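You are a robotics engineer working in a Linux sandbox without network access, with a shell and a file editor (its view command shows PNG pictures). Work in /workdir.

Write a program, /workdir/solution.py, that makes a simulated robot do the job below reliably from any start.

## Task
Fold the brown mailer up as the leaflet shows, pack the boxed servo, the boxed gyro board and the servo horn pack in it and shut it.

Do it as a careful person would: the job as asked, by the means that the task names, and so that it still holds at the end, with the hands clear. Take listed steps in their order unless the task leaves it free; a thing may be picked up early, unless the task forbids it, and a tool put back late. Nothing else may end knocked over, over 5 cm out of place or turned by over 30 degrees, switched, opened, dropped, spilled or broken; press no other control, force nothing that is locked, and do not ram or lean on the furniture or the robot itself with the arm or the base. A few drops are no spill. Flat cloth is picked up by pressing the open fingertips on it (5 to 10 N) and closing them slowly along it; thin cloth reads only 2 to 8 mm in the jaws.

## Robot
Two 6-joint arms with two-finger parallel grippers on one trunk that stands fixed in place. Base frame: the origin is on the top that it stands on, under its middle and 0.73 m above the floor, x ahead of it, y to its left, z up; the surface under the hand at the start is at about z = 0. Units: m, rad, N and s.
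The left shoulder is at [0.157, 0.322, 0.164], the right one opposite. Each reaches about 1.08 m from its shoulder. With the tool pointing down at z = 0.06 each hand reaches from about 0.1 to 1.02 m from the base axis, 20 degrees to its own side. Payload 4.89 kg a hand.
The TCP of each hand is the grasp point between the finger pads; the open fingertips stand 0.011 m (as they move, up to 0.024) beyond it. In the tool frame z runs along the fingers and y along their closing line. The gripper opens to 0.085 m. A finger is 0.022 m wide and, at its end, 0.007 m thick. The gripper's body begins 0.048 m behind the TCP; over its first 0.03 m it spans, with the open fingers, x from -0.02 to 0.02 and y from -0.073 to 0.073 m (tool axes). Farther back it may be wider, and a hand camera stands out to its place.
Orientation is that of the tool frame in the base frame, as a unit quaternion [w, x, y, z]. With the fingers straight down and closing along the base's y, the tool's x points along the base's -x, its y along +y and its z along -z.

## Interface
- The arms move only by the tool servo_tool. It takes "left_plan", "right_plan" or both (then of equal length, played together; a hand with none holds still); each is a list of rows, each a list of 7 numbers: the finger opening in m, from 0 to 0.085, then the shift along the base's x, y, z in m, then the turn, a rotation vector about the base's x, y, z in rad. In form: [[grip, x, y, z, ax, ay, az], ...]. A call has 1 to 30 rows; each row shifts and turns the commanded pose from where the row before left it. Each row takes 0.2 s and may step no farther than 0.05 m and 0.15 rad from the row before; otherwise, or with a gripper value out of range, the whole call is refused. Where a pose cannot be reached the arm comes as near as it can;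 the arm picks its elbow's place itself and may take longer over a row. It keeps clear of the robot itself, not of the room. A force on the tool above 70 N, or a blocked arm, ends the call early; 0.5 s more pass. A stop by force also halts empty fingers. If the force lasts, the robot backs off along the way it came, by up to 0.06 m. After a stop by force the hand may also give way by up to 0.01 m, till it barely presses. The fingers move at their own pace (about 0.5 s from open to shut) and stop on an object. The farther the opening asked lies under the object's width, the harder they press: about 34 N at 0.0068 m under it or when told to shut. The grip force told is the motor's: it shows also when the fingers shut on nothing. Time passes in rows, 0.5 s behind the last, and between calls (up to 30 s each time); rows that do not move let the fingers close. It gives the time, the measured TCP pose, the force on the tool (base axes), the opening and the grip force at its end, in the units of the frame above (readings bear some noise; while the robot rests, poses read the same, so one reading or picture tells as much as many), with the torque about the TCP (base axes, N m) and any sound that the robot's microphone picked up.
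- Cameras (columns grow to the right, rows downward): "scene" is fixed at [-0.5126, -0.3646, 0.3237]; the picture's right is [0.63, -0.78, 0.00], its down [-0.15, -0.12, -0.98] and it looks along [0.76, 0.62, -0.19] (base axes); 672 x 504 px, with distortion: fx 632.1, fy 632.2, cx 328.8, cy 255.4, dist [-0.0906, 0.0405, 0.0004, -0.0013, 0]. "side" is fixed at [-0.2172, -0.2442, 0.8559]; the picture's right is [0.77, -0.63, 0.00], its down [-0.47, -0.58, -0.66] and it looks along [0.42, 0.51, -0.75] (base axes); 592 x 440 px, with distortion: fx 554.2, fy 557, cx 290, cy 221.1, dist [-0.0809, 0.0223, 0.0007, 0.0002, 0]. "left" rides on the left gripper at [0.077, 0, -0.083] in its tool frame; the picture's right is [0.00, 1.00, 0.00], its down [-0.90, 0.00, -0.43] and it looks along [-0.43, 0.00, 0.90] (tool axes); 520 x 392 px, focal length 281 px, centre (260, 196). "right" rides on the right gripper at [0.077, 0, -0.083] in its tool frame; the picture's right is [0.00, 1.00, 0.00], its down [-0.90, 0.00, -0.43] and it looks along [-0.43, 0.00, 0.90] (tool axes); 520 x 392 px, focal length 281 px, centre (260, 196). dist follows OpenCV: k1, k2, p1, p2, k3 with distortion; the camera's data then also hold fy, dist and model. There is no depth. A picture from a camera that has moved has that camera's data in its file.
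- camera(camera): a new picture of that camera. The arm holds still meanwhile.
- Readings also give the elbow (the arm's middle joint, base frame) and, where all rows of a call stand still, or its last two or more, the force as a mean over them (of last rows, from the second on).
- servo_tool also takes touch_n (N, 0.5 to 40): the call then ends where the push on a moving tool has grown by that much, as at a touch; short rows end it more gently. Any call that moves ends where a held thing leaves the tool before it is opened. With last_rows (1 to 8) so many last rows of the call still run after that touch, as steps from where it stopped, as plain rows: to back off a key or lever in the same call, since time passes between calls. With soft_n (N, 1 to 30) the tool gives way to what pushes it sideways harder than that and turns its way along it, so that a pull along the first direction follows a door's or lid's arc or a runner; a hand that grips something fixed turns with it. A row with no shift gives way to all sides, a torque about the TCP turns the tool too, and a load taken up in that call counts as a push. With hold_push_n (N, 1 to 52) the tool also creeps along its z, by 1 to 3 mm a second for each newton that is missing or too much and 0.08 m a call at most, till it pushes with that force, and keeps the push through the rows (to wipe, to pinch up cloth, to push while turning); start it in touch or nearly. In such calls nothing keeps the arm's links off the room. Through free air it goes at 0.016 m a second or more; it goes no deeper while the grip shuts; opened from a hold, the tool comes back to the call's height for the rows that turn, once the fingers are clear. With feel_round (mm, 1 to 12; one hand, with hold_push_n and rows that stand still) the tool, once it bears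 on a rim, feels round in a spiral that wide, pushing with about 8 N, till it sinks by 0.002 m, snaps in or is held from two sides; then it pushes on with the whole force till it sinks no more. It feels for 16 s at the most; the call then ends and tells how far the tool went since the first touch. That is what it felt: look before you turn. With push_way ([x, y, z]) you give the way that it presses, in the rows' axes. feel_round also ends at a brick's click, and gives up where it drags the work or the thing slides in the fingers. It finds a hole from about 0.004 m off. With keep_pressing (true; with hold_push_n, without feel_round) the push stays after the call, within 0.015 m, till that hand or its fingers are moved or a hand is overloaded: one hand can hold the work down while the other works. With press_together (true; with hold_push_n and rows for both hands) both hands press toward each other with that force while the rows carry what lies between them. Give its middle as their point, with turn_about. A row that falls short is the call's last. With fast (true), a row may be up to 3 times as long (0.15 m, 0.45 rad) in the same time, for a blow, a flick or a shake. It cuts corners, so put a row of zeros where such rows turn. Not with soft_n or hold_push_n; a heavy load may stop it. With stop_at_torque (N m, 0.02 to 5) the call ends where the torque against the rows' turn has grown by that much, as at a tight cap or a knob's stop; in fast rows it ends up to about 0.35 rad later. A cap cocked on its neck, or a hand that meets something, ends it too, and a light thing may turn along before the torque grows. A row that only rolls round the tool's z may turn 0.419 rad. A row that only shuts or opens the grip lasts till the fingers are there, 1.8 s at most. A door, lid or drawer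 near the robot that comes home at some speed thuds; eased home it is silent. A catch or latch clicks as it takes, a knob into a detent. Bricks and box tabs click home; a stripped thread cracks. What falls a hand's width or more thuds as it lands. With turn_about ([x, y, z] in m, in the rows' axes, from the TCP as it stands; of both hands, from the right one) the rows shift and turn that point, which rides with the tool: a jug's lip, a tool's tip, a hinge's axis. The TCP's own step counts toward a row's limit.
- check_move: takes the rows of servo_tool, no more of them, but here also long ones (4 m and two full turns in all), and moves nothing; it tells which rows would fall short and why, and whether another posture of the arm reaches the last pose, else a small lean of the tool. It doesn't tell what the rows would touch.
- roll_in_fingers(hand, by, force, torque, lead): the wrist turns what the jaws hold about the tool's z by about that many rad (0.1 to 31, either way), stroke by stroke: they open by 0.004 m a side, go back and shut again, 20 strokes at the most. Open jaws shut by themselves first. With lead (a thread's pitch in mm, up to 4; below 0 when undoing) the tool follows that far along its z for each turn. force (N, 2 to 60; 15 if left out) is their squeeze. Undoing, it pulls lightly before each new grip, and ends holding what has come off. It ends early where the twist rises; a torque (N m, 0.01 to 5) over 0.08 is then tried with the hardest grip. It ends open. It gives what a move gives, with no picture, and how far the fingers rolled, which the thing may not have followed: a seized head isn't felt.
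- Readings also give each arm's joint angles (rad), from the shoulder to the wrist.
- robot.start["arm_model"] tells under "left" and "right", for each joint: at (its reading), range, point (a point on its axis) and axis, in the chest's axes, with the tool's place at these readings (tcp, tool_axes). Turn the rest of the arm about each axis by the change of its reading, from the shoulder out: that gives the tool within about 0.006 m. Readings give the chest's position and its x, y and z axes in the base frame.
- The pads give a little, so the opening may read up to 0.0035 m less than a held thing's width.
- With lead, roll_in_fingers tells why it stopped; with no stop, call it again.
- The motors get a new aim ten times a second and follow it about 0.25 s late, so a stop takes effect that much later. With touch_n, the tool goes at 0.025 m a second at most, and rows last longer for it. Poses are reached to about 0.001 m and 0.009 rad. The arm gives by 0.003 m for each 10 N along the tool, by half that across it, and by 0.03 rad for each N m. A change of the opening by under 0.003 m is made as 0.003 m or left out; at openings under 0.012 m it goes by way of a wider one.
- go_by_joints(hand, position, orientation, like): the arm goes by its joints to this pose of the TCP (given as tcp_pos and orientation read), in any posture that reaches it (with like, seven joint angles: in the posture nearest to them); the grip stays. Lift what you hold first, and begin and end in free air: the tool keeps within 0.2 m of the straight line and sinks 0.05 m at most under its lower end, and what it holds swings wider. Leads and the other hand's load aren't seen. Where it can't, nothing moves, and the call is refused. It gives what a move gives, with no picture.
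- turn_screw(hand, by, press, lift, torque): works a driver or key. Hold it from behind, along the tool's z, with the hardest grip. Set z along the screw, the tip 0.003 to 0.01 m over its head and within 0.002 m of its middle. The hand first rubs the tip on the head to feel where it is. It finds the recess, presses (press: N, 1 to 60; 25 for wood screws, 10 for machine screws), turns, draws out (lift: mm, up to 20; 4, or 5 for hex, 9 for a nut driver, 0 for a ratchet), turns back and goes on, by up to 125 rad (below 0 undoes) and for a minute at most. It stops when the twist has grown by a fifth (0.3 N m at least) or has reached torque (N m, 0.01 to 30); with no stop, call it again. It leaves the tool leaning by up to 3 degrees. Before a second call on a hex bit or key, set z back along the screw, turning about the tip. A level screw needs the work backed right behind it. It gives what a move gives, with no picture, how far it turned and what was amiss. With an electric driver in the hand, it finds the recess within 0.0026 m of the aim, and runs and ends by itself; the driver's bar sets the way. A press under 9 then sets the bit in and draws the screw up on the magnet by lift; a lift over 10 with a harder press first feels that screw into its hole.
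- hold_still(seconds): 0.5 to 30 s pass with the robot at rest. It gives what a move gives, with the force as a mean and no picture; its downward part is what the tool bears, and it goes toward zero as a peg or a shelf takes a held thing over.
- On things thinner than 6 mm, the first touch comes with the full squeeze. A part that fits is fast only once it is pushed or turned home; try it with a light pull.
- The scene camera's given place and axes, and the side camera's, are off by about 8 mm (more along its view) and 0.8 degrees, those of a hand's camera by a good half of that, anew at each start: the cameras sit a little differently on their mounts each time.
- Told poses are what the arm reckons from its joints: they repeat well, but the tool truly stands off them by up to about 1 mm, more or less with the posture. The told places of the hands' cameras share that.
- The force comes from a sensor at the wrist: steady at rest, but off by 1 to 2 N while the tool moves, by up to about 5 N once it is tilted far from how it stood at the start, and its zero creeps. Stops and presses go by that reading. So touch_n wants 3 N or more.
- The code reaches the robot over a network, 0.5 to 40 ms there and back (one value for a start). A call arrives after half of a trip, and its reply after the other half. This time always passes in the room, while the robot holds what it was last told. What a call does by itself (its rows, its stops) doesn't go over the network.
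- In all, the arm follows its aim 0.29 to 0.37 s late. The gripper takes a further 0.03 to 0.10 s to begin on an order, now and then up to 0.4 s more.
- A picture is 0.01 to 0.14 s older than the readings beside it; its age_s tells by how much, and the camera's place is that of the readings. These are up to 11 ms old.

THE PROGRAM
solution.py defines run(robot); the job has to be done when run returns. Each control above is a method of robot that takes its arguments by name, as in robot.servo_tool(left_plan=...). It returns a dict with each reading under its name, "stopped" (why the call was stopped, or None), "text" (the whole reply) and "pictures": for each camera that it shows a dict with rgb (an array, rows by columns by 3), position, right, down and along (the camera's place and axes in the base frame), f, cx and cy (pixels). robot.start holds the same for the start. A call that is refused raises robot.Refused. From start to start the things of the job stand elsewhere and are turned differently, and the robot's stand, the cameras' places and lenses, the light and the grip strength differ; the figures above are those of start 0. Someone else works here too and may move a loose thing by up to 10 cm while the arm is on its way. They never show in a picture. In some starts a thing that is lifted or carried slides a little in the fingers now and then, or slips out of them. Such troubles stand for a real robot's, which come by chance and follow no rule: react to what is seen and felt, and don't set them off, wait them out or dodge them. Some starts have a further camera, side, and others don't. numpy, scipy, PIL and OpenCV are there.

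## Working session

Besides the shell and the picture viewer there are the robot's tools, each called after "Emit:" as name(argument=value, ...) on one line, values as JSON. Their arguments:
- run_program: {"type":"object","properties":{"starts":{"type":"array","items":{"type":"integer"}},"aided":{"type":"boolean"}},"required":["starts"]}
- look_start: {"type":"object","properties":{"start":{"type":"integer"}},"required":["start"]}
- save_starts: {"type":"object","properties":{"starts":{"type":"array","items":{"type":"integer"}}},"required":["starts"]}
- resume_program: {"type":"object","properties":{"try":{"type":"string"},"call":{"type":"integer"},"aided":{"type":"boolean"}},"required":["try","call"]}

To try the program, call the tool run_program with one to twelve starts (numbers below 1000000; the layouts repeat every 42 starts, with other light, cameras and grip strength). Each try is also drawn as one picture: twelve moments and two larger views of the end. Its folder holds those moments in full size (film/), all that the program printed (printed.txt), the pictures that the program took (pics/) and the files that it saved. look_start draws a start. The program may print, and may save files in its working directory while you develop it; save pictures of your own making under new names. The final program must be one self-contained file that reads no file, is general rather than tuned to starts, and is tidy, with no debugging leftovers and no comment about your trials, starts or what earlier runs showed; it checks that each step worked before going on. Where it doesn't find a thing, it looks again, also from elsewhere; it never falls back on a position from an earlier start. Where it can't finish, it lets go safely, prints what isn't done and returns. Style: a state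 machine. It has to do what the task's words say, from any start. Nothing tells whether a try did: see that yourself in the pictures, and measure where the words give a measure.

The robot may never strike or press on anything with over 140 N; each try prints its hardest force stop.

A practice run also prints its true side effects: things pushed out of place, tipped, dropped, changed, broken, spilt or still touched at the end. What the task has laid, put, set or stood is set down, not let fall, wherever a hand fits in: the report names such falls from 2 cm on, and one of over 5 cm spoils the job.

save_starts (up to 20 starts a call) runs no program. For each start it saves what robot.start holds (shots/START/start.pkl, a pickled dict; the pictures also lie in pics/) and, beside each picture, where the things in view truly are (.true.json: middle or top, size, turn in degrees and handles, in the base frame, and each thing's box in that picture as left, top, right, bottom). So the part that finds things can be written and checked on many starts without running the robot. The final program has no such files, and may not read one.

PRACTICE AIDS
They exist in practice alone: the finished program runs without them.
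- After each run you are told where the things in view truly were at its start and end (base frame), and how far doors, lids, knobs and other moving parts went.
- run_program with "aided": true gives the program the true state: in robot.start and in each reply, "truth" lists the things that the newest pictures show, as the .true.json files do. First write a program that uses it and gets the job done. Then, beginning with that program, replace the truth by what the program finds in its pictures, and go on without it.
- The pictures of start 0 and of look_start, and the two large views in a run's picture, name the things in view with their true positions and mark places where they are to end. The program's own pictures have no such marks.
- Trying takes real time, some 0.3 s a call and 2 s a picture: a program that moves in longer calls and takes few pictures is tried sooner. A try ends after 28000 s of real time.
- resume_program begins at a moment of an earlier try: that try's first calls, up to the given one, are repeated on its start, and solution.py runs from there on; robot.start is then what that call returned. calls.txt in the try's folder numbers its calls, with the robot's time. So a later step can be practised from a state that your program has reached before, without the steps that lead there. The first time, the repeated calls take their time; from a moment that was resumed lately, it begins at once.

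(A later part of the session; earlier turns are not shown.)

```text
truly, at the start (base frame, m): brown mailer middle [0.135, 0.228, 0.002], turned -71.0 degrees; boxed servo middle [0.316, 0.452, 0.01], turned -178.0 degrees; brown mailer inside top [0.139, 0.229, 0.003], turned -71.0 degrees; boxed gyro board middle [0.295, 0.023, 0.009], turned -54.0 degrees; servo horn pack middle [0.203, -0.105, 0.009], turned 6.0 degrees; mailer leaflet middle [0.539, 0.116, 0.133], turned -101.0 degrees; brown mailer right lid wing middle [0.334, 0.184, 0.002], turned to 0.0 degrees (shut 90.0, open 0.0); brown mailer right back ear middle [0.254, 0.147, 0.002], turned to 0.0 degrees (shut 90.0, open 0.0); brown mailer right inner wall middle [0.197, 0.044, 0.002], turned to 0.0 degrees (shut 90.0, open 0.0); brown mailer right wall top middle [0.186, 0.076, 0.002], turned to 0.0 degrees (shut 90.0, open 0.0); brown mailer right outer wall middle [0.175, 0.11, 0.002], turned to -0.0 degrees (shut 90.0, open 0.0); door lever middle [0.772, 0.761, 0.291], turned to -0.0 degrees (shut 0.0, open 40.0); light switch rocker middle [0.734, 0.35, 0.463], turned to 7.0 degrees (shut -7.0, open 7.0); brown mailer left lid wing middle [0.267, 0.384, 0.002], turned to 0.0 degrees (shut 90.0, open 0.0); brown mailer lid middle [0.3, 0.284, 0.002], turned to -0.0 degrees (shut 90.0, open 0.0); brown mailer tuck flap middle [0.379, 0.31, 0.002], turned to -0.0 degrees (shut 90.0, open 0.0)
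truly, at the end (base frame, m): brown mailer middle [0.32, -0.121, 0.002], turned -74.0 degrees; boxed gyro board middle [0.305, -0.067, 0.012], turned 13.0 degrees; servo horn pack middle [0.336, -0.177, 0.012], turned -162.0 degrees; light switch rocker middle [0.734, 0.35, 0.463], turned to 7.0 degrees (shut -7.0, open 7.0)
truly, parts that move: brown mailer right lid wing turns from 90 (shut) to 0 (open) degrees: 0 at the start, 0 to 148.4 on the way, 89 at the end; brown mailer right back ear turns from 90 (shut) to 0 (open) degrees: 0 at the start, -60.6 to 155.3 on the way, 89.5 at the end; brown mailer right inner wall turns from 90 (shut) to 0 (open) degrees: 0 at the start, 0 to 107.2 on the way, 89.1 at the end; brown mailer right wall top turns from 90 (shut) to 0 (open) degrees: 0 at the start, 0 to 90.6 on the way, 90.2 at the end; brown mailer right outer wall turns from 90 (shut) to 0 (open) degrees: -0 at the start, -1 to 90.4 on the way, 89.6 at the end; door lever turns from 0 (shut) to 40 (open) degrees: -0 at the start, -0 to -0 on the way, -0 at the end; light switch rocker turns from -7 (shut) to 7 (open) degrees: 7 at the start, 7 to 7 on the way, 7 at the end; brown mailer left lid wing turns from 90 (shut) to 0 (open) degrees: 0 at the start, 0 to 152.2 on the way, 89.5 at the end
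7,0.3  back=88(89)
== #399 t=1391 cpu=683 17:33:14 lift_side right
    carried to (0.320,-0.120,285.0) #410
    fit r0 hold 0 room 12 #414
    look 0.97/573 (0.319,-0.119,285.0) err 0.9,0.7,0.2  back=88(89)
== #431 t=1492 cpu=696 17:35:08 roll_side right
    fit r0 hold 0 room 9 #431
    #441 t=1517.3 ['heard: click, click']
    look 0.98/505 (0.319,-0.119,285.0) err 0.6,-0.1,0.2  back=89(89)
== #455 t=1548 cpu=700 17:36:28 pack servo horn pack
    fit r0 hold None room 14 #457
    #465 t=1576.5 ['stopped in row 6 (right hand): the held thing left the tool; the commanded pose is now the measured one']
  the servo horn pack has slipped out
== #465 t=1576 cpu=701 17:36:49 recover
    look 0.98/576 (0.319,-0.119,285.0) err 0.8,0.4,0.2  back=89(89)
== #474 t=1600 cpu=706 17:37:10 pack servo horn pack
    fit r0 hold None room 14 #474
    look 0.97/601 (0.320,-0.121,285.0) err 0.2,0.0,0.1  back=89(89)
== #498 t=1671 cpu=710 17:37:58 pack boxed gyro board
    fit r0 hold None room 14 #498
    #503 t=1681.2 ['stopped in row 6 (right hand): the held thing left the tool; the commanded pose is now the measured one']
  the boxed gyro board has slipped out
== #503 t=1681 cpu=710 17:38:04 recover
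    look 0.98/577 (0.320,-0.121,285.0) err -0.4,0.0,0.2  back=89(89)
== #512 t=1704 cpu=716 17:38:21 pack boxed gyro board
    fit r0 hold None room 14 #512
    look 0.97/606 (0.320,-0.120,285.0) err 0.7,-0.3,0.2  back=89(89)
== #534 t=1766 cpu=719 17:39:03 pack boxed servo
    fit l0 hold None room 14 #534
    look 0.97/638 (0.320,-0.120,285.0) err 0.7,-0.5,0.2  back=89(89)
== #555 t=1824 cpu=723 17:39:46 fold_wing right
    fit r0 hold 0 room 14 #561
    look 0.97/499 (0.320,-0.120,285.0) err 0.8,-0.8,0.5  back=90(89)
== #575 t=1884 cpu=727 17:41:20 fold_wing left
    fit l0 hold 2 room 14 #583
    look 0.99/479 (0.319,-0.120,286.0) err 0.3,-0.5,0.1  back=90(89)
== #597 t=1950 cpu=731 17:42:43 bend_flap
    fit r0 hold 0 room 7 #605
    look 0.97/475 (0.319,-0.120,286.0) err 0.7,0.1,-0.0  back=89(89)
== #618 t=2002 cpu=735 17:43:39 shut_lid
    #619 t=2005.1 ['stopped in row 3 (left hand): the held thing left the tool; the commanded pose is now the measured one']
    fit l1 hold 1 room 14 #626
    #634 t=2049.0 ['stopped in row 3 (right hand): the held thing left the tool; the commanded pose is now the measured one']
    look 0.97/649 (0.320,-0.121,286.0) err -0.2,0.4,-0.2  back=91(89)
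== #643 t=2076 cpu=740 17:44:49 The mailer is packed and shut.
calls 644 t 2081.7 cpu 740

start 26: the program ran to its end; ended at 1614 s after 513 calls; force stops 0; side effects: none; picture: runs/057_start26/film.png
truly, at the start (base frame, m): brown mailer middle [0.059, 0.181, 0.002], turned -79.0 degrees; boxed servo middle [0.351, 0.525, 0.01], turned 48.0 degrees; brown mailer inside top [0.063, 0.182, 0.003], turned -79.0 degrees; boxed gyro board middle [0.368, 0.025, 0.009], turned -175.0 degrees; servo horn pack middle [0.236, -0.01, 0.009], turned 84.0 degrees; mailer leaflet middle [0.521, 0.334, 0.133], turned -92.0 degrees; brown mailer tuck flap middle [0.312, 0.231, 0.002], turned to -0.0 degrees (shut 90.0, open 0.0); brown mailer right lid wing middle [0.251, 0.112, 0.002], turned to 0.0 degrees (shut 90.0, open 0.0); brown mailer lid middle [0.231, 0.215, 0.002], turned to -0.0 degrees (shut 90.0, open 0.0); brown mailer right back ear middle [0.166, 0.085, 0.002], turned to 0.0 degrees (shut 90.0, open 0.0); brown mailer left lid wing middle [0.211, 0.318, 0.002], turned to 0.0 degrees (shut 90.0, open 0.0); light switch rocker middle [0.734, 0.45, 0.463], turned to 7.0 degrees (shut -7.0, open 7.0); brown mailer back wall middle [0.146, 0.198, 0.002], turned to -0.0 degrees (shut 90.0, open 0.0)
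truly, at the end (base frame, m): brown mailer middle [0.24, -0.039, 0.002], turned -105.0 degrees; boxed servo middle [0.351, 0.525, 0.01], turned 48.0 degrees; brown mailer inside top [0.244, -0.04, 0.003], turned -105.0 degrees; boxed gyro board middle [0.378, 0.05, 0.009], turned -38.0 degrees; servo horn pack middle [0.225, -0.091, 0.012], turned -12.0 degrees; light switch rocker middle [0.734, 0.45, 0.463], turned to 7.0 degrees (shut -7.0, open 7.0); brown mailer tuck flap middle [0.296, -0.055, 0.202], turned to 0.8 degrees (shut 90.0, open 0.0)
truly, parts that move: brown mailer tuck flap turns from 90 (shut) to 0 (open) degrees: -0 at the start, -0 to 4.4 on the way, 0.8 at the end; brown mailer right lid wing turns from 90 (shut) to 0 (open) degrees: 0 at the start, 0 to 0.6 on the way, 0.5 at the end; brown mailer lid turns from 90 (shut) to 0 (open) degrees: -0 at the start, -0.4 to 13.3 on the way, -0 at the end; brown mailer right back ear turns from 90 (shut) to 0 (open) degrees: 0 at the start, -44.2 to 154.8 on the way, 89.5 at the end; brown mailer left lid wing turns from 90 (shut) to 0 (open) degrees: 0 at the start, 0 to 0.2 on the way, 0.1 at the end; light switch rocker turns from -7 (shut) to 7 (open) degrees: 7 at the start, 7 to 7 on the way, 7 at the end; brown mailer back wall turns from 90 (shut) to 0 (open) degrees: -0 at the start, -0.1 to 152.6 on the way, 89.4 at the end; brown mailer right inner wall turns from 90 (shut) to 0 (open) degrees: 0 at the start, 0 to 110 on the way, 91.2 at the end
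-8) RFE=-1(-8)
== #269 t=866 cpu=190 17:08:04 fold_ear left front
    fit l0 hold 2 room 14 #269
    look 0.87/656 (0.240,-0.118,241.0) err -0.4,1.2,-0.3  back=80(80) RFE=-1(-8)
== #282 t=912 cpu=195 17:09:27 fold_ear right back
    carried to (0.280,0.040,270.0) #292
    fit r2 hold 0 room 8 #297
    look 0.92/640 (0.281,0.040,270.0) err 0.5,1.1,0.1  back=77(76) RFE=-1(-8)
== #313 t=1032 cpu=247 17:13:42 fold_ear right front
    fit r0 hold 0 room 8 #313
    look 0.93/676 (0.281,0.040,270.0) err 0.5,1.1,0.0  back=78(78)
== #326 t=1077 cpu=253 17:15:02 lift_side right
    carried to (0.280,0.040,285.0) #337
    fit r0 hold 0 room 14 #341
    look 0.98/676 (0.280,0.041,285.0) err 0.0,1.2,-0.1  back=77(77)
== #356 t=1170 cpu=265 17:17:06 right_back right
    fit r0 hold 0 room 14 #356
    look 0.97/597 (0.280,0.041,285.0) err 0.3,0.9,-0.1  back=89(89)
== #369 t=1208 cpu=269 17:17:59 roll_side right
    fit r0 hold 0 room 12 #369
    #380 t=1235.2 ['heard: click, click']
    look 0.96/519 (0.280,0.041,285.0) err 0.5,0.7,-0.2  back=88(89)
== #393 t=1263 cpu=272 17:19:15 lift_side left
    carried to (0.240,-0.040,255.0) #403
    fit l0 hold 0 room 9 #410
    look 0.92/662 (0.240,-0.039,255.0) err 0.3,0.4,0.0  back=88(89)
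== #426 t=1378 cpu=288 17:21:25 roll_side left
    fit l0 hold 0 room 11 #426
    #444 t=1416.1 ['heard: click, click']
    look 0.95/512 (0.240,-0.039,255.0) err 0.2,0.5,0.1  back=89(90)
== #457 t=1445 cpu=292 17:23:01 pack servo horn pack
    fit r0 hold None room 14 #459
    look 0.92/627 (0.240,-0.039,255.0) err 0.3,1.4,0.1  back=89(90)
== #482 t=1518 cpu=297 17:23:54 pack boxed gyro board
    fit r0 hold None room 11 #482
    #489 t=1541.0 ['heard: thud', 'stopped in row 30 (right hand): the held thing left the tool; the commanded pose is now the measured one']
  the boxed gyro board has slipped out
== #489 t=1541 cpu=298 17:24:09 recover
    look 0.94/692 (0.240,-0.039,255.0) err 0.7,0.9,0.1  back=89(90)
== #496 t=1558 cpu=304 17:24:26 pack boxed gyro board
  the boxed gyro board cannot be moved
== #496 t=1558 cpu=304 17:24:26 recover
    look 0.92/660 (0.240,-0.039,255.0) err 0.4,2.1,-0.1  back=89(90)
== #504 t=1583 cpu=309 17:24:44 pack boxed gyro board
  the boxed gyro board cannot be moved
== #504 t=1583 cpu=309 17:24:44 recover
    look 0.97/657 (0.240,-0.039,255.0) err 0.7,1.5,-0.1  back=89(90)
== #512 t=1607 cpu=313 17:25:02 The mailer is not finished: dev stop: troubles. Packed so far: servo horn pack.
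calls 513 t 1614.1 cpu 313

start 33: the program ran to its end; ended at 1543 s after 522 calls; force stops 0; side effects: none; picture: runs/057_start33/film.png
truly, at the start (base frame, m): brown mailer middle [0.237, -0.365, 0.002], turned 106.0 degrees; boxed servo middle [0.188, -0.672, 0.01], turned -95.0 degrees; brown mailer inside top [0.233, -0.366, 0.003], turned 106.0 degrees; boxed gyro board middle [0.039, -0.121, 0.009], turned 153.0 degrees; servo horn pack middle [0.022, -0.228, 0.009], turned -41.0 degrees; brown mailer left inner wall middle [0.292, -0.551, 0.002], turned to 0.0 degrees (shut 90.0, open 0.0); brown mailer left wall top middle [0.282, -0.518, 0.002], turned to 0.0 degrees (shut 90.0, open 0.0); brown mailer right front ear middle [0.287, -0.23, 0.002], turned to -0.0 degrees (shut 90.0, open 0.0); brown mailer left outer wall middle [0.272, -0.485, 0.002], turned to -0.0 degrees (shut 90.0, open 0.0); brown mailer left back ear middle [0.187, -0.5, 0.002], turned to 0.0 degrees (shut 90.0, open 0.0); brown mailer left lid wing middle [0.099, -0.516, 0.002], turned to 0.0 degrees (shut 90.0, open 0.0); brown mailer left front ear middle [0.353, -0.451, 0.002], turned to -0.0 degrees (shut 90.0, open 0.0); brown mailer right inner wall middle [0.182, -0.179, 0.002], turned to 0.0 degrees (shut 90.0, open 0.0); brown mailer right wall top middle [0.192, -0.212, 0.002], turned to 0.0 degrees (shut 90.0, open 0.0); brown mailer front wall middle [0.321, -0.34, 0.002], turned to 0.0 degrees (shut 90.0, open 0.0); brown mailer right outer wall middle [0.201, -0.245, 0.002], turned to -0.0 degrees (shut 90.0, open 0.0)
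truly, at the end (base frame, m): brown mailer middle [0.32, -0.161, 0.002], turned -75.0 degrees; boxed servo middle [0.188, -0.672, 0.01], turned -95.0 degrees; brown mailer inside top [0.324, -0.16, 0.003], turned -75.0 degrees; boxed gyro board middle [0.232, 0.395, 0.009], turned 150.0 degrees; servo horn pack middle [0.36, -0.68, 0.009], turned -88.0 degrees; brown mailer tuck flap middle [0.374, -0.146, 0.202], turned to 0.6 degrees (shut 90.0, open 0.0); brown mailer right lid wing middle [0.402, -0.247, 0.12], turned to 0.7 degrees (shut 90.0, open 0.0)
truly, parts that move: brown mailer left inner wall turns from 90 (shut) to 0 (open) degrees: 0 at the start, -0.1 to 109.4 on the way, 96.1 at the end; brown mailer left wall top turns from 90 (shut) to 0 (open) degrees: 0 at the start, 0 to 91.7 on the way, 83.2 at the end; brown mailer right front ear turns from 90 (shut) to 0 (open) degrees: -0 at the start, -11.5 to 158.7 on the way, 89.5 at the end; brown mailer left outer wall turns from 90 (shut) to 0 (open) degrees: -0 at the start, -0.2 to 90.5 on the way, 89.6 at the end; brown mailer left back ear turns from 90 (shut) to 0 (open) degrees: 0 at the start, -41.1 to 158.9 on the way, 89.5 at the end; brown mailer left lid wing turns from 90 (shut) to 0 (open) degrees: 0 at the start, 0 to 0.1 on the way, 0 at the end; brown mailer left front ear turns from 90 (shut) to 0 (open) degrees: -0 at the start, -11.5 to 158.7 on the way, 89.5 at the end; brown mailer right inner wall turns from 90 (shut) to 0 (open) degrees: 0 at the start, 0 to 110.6 on the way, 94.4 at the end
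9:26 fold_ear right front
    fit l0 hold 2 room 7 #195
    look 0.80/664 (0.279,-0.160,15.0) err -0.9,-1.7,-0.2  back=79(79) LFE=-1(-8)
== #208 t=736 cpu=286 17:10:39 fold_ear left back
    carried to (0.320,-0.160,285.0) #218
    fit l0 hold 2 room 14 #224
    look 0.86/671 (0.321,-0.161,285.0) err 0.6,-0.6,0.0  back=80(80) LFE=-1(-8)
== #239 t=858 cpu=344 17:15:25 fold_ear left front
    fit l0 hold 2 room 14 #239
    look 0.85/674 (0.321,-0.161,285.0) err 0.7,-0.3,0.1  back=80(80)
== #252 t=904 cpu=349 17:16:42 lift_side right
    glance (0.321,-0.161,285.0) err 0.7,-0.3,0.1  back=80(80) front=83(90)
  the mailer is not where it was
== #257 t=920 cpu=350 17:16:55 recover
    look 0.94/821 (0.321,-0.161,285.0) err 2.2,-0.9,0.2  back=80(80)
== #266 t=947 cpu=366 17:17:40 lift_side right
    fit r0 hold 0 room 8 #271
    look 0.93/632 (0.320,-0.160,285.0) err 1.9,-0.6,0.3  back=79(79)
== #288 t=1035 cpu=371 17:19:07 right_back right
    fit r0 hold 0 room 14 #288
    look 0.94/628 (0.320,-0.160,285.0) err 1.9,-0.4,0.3  back=89(90)
== #301 t=1069 cpu=374 17:19:51 roll_side right
    fit r0 hold 0 room 8 #301
    #314 t=1099.9 ['heard: click, click']
    look 0.98/538 (0.320,-0.160,285.0) err 1.9,-0.3,0.4  back=88(89) RI=94(90) RT=85(90)
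== #327 t=1130 cpu=378 17:21:18 lift_side left
    fit l0 hold 0 room 9 #335
    look 0.92/556 (0.320,-0.161,285.0) err 0.5,-0.6,-0.0  back=88(89) RI=94(90) RT=85(90)
== #352 t=1210 cpu=382 17:22:53 roll_side left
    fit l0 hold 0 room 8 #352
    #365 t=1239.3 ['heard: click, click']
    look 0.93/460 (0.320,-0.161,285.0) err 0.3,-0.5,0.1  back=89(90) LI=89(67) RI=94(90) RT=85(90)
== #378 t=1264 cpu=386 17:24:13 roll_side left
    fit l0 hold 0 room 8 #378
    look 0.84/469 (0.320,-0.161,285.0) err 0.2,-0.6,-0.0  back=90(90) LI=94(67) RI=94(90) RT=85(90)
== #413 t=1330 cpu=389 17:25:39 roll_side left
    fit l0 hold 0 room 8 #413
    look 0.85/458 (0.320,-0.161,285.0) err 0.4,-1.0,-0.1  back=90(90) LI=96(67) RI=94(90) RT=85(90)
== #448 t=1395 cpu=393 17:26:58 roll_side left
    fit l0 hold 0 room 8 #448
    look 0.93/423 (0.320,-0.161,285.0) err 0.5,-0.8,0.1  back=90(90) LI=96(67) RI=94(90) RT=85(90)
== #483 t=1460 cpu=397 17:28:17 roll_side left
    fit l0 hold 0 room 8 #483
    look 0.92/429 (0.320,-0.161,285.0) err 0.4,-1.0,0.1  back=90(90) LI=96(67) RI=94(90) RT=85(90)
== #518 t=1526 cpu=401 17:29:37 The mailer is not finished: the step 'roll_side left' does not work. Packed so far: nothing.
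calls 522 t 1543.0 cpu 401

start 38: the program ran to its end; ended at 989 s after 264 calls; force stops 0; side effects: none; picture: runs/057_start38/film.png
truly, at the start (base frame, m): brown mailer middle [0.144, 0.154, 0.002], turned -90.0 degrees; boxed servo middle [0.228, 0.416, 0.01], turned -126.0 degrees; brown mailer inside top [0.148, 0.154, 0.003], turned -90.0 degrees; boxed gyro board middle [0.215, -0.173, 0.009], turned 36.0 degrees; servo horn pack middle [0.038, -0.161, 0.009], turned 84.0 degrees; mailer leaflet middle [0.537, 0.261, 0.133], turned -80.0 degrees; brown mailer tuck flap middle [0.401, 0.152, 0.002], turned to -0.0 degrees (shut 90.0, open 0.0); brown mailer right lid wing middle [0.318, 0.048, 0.002], turned to 0.0 degrees (shut 90.0, open 0.0); light switch rocker middle [0.734, 0.35, 0.463], turned to 7.0 degrees (shut -7.0, open 7.0); brown mailer lid middle [0.319, 0.153, 0.002], turned to -0.0 degrees (shut 90.0, open 0.0); brown mailer left lid wing middle [0.32, 0.258, 0.002], turned to 0.0 degrees (shut 90.0, open 0.0); brown mailer right back ear middle [0.23, 0.039, 0.002], turned to 0.0 degrees (shut 90.0, open 0.0); brown mailer left back ear middle [0.232, 0.269, 0.002], turned to 0.0 degrees (shut 90.0, open 0.0); brown mailer back wall middle [0.232, 0.154, 0.002], turned to -0.0 degrees (shut 90.0, open 0.0); brown mailer left inner wall middle [0.145, 0.348, 0.002], turned to 0.0 degrees (shut 90.0, open 0.0); brown mailer left wall top middle [0.145, 0.314, 0.002], turned to 0.0 degrees (shut 90.0, open 0.0)
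truly, at the end (base frame, m): brown mailer middle [0.242, 0.021, 0.002], turned -32.0 degrees; boxed servo middle [0.279, -0.48, 0.01], turned -37.0 degrees; brown mailer inside top [0.244, 0.024, 0.003], turned -32.0 degrees; boxed gyro board middle [0.215, -0.173, 0.009], turned 36.0 degrees; servo horn pack middle [0.038, -0.161, 0.009], turned 84.0 degrees; light switch rocker middle [0.734, 0.35, 0.463], turned to 7.0 degrees (shut -7.0, open 7.0); brown mailer tuck flap middle [0.29, 0.097, 0.199], turned to 1.2 degrees (shut 90.0, open 0.0)
truly, parts that move: brown mailer tuck flap turns from 90 (shut) to 0 (open) degrees: -0 at the start, -0 to 4.3 on the way, 1.2 at the end; brown mailer right lid wing turns from 90 (shut) to 0 (open) degrees: 0 at the start, 0 to 0.1 on the way, 0.1 at the end; light switch rocker turns from -7 (shut) to 7 (open) degrees: 7 at the start, 7 to 7 on the way, 7 at the end; brown mailer lid turns from 90 (shut) to 0 (open) degrees: -0 at the start, -4.7 to 13.2 on the way, -0.2 at the end; brown mailer left lid wing turns from 90 (shut) to 0 (open) degrees: 0 at the start, 0 to 0.1 on the way, 0.1 at the end; brown mailer right back ear turns from 90 (shut) to 0 (open) degrees: 0 at the start, -65.8 to 0.1 on the way, -31 at the end; brown mailer left back ear turns from 90 (shut) to 0 (open) degrees: 0 at the start, -65.8 to 0.1 on the way, -31.1 at the end; brown mailer back wall turns from 90 (shut) to 0 (open) degrees: -0 at the start, -0.1 to 158.7 on the way, 80.3 at the end
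== #60 t=168 cpu=93 16:53:20 place_blank
    push left [172. -64.] -> [191.  55.]
    predicted (0.131,0.166,331.5) station (0.200,0.160,345.0)
    look 0.95/256 (0.135,0.177,328.0) err -0.8,1.5,-0.4  
== #71 t=208 cpu=98 16:54:14 place_blank
    push left [-136.  -88.] -> [ -23. -122.]
    predicted (0.198,0.155,351.6) station (0.200,0.160,345.0)
    look 0.96/239 (0.190,0.154,349.0) err -0.2,1.4,-0.4  
== #82 t=254 cpu=117 16:55:47 raise_front
    fit r0 hold 3 room 14 #89
    look 0.94/698 (0.191,0.157,347.0) err -0.1,1.4,0.0  
== #108 t=352 cpu=125 16:57:39 raise_back
    carried to (0.160,0.040,315.0) #116
    fit l1 hold 1 room 14 #123
    look 0.89/611 (0.157,0.038,317.0) err -2.0,-0.7,-0.1  back=44(45) front=84(90)
== #140 t=458 cpu=136 16:59:37 raise_back
    fit l0 hold 1 room 14 #140
    look 0.91/575 (0.157,0.038,317.0) err -1.7,-0.1,-0.0  back=71(71) front=84(90)
== #155 t=516 cpu=141 17:00:43 press_back
    glance (0.156,0.039,317.0) err -0.3,-0.1,-0.0  back=70(71) front=84(90)
  the mailer is not where it was
== #160 t=540 cpu=145 17:01:08 recover
    look 0.92/676 (0.156,0.039,317.0) err -1.2,-0.2,0.3  back=70(71)
== #166 t=556 cpu=165 17:02:10 press_back
    carried to (0.240,0.040,330.0) #173
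    fit l0 hold 1 room 14 #179
    look 0.92/586 (0.242,0.039,330.0) err -1.8,1.0,0.3  back=93(93) front=68(90) RBE=-31(-20)
== #192 t=664 cpu=177 17:04:58 fold_ear right back
    glance (0.243,0.039,330.0) err -2.6,0.5,0.3  
  the mailer is not held
== #199 t=688 cpu=178 17:05:17 recover
    look 0.91/713 (0.273,0.068,326.0) err 0.6,0.6,0.1  back=88(88) RBE=-31(-20)
== #209 t=716 cpu=198 17:06:22 fold_ear right back
  the mailer is not held
== #212 t=747 cpu=205 17:06:52 recover
    look 0.92/681 (0.265,0.056,326.0) err 0.6,0.7,0.5  back=84(84) LBE=-31(-25) RBE=-31(-23)
== #222 t=774 cpu=224 17:07:42 fold_ear right back
  the mailer is not held
== #225 t=806 cpu=232 17:08:18 recover
    look 0.95/743 (0.257,0.044,327.0) err -0.2,0.7,0.5  back=82(82) RBE=-31(-26)
== #235 t=834 cpu=251 17:09:38 fold_ear right back
  the mailer is not held
== #238 t=865 cpu=259 17:10:15 recover
    look 0.95/791 (0.249,0.033,328.0) err -0.3,0.7,-0.0  back=81(81)
== #249 t=898 cpu=280 17:11:25 fold_ear right back
  the mailer is not held
== #252 t=935 cpu=290 17:12:11 recover
    look 0.94/799 (0.242,0.021,328.0) err -0.3,0.7,0.1  back=80(80)
== #263 t=967 cpu=311 17:13:28 The mailer is not finished: dev stop: troubles. Packed so far: nothing.
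calls 264 t 988.6 cpu 311
```

```bash
cd /workdir && ls && wc -l parts/*.py exp/aid.py && cat /tmp/mock_all.txt | tail -30
```

```text
__pycache__
common.py
exp
mk.sh
mock.sh
parts
pics
runs
shots
solution.py
start0
v
   249 parts/p1_geometry.py
   353 parts/p2_arms.py
   471 parts/p3_strokes.py
   276 parts/p4_fit.py
    91 parts/p5_pictures.py
   126 parts/p6_room.py
   283 parts/p7_find.py
    95 parts/p8_eyes.py
   328 parts/p9_work.py
   297 parts/pa_job.py
   107 exp/aid.py
  2676 total
3 cpu 696 sim 82 calls 27 pics 10 push 4 park 1 carry 0 | The mailer is not finished: the step 'place_blank' does not work. Packed so far: nothing. {'the boxed gyro board cannot be moved': 3}
30 cpu 488 sim 772 calls 242 pics 63 push 1 park 2 carry 4 | The mailer is not finished: the step 'fold_ear left back' does not work. Packed so far: nothing. {'there is no free way for the right hand': 5}
41 cpu 767 sim 1003 calls 335 pics 76 push 3 park 2 carry 6 | While clearing off, there is no free way for the right hand. {'there is no free way for the right hand': 16}
36 cpu 264 sim 1528 calls 493 pics 122 push 9 park 3 carry 7 | The mailer is packed and shut. {}
```

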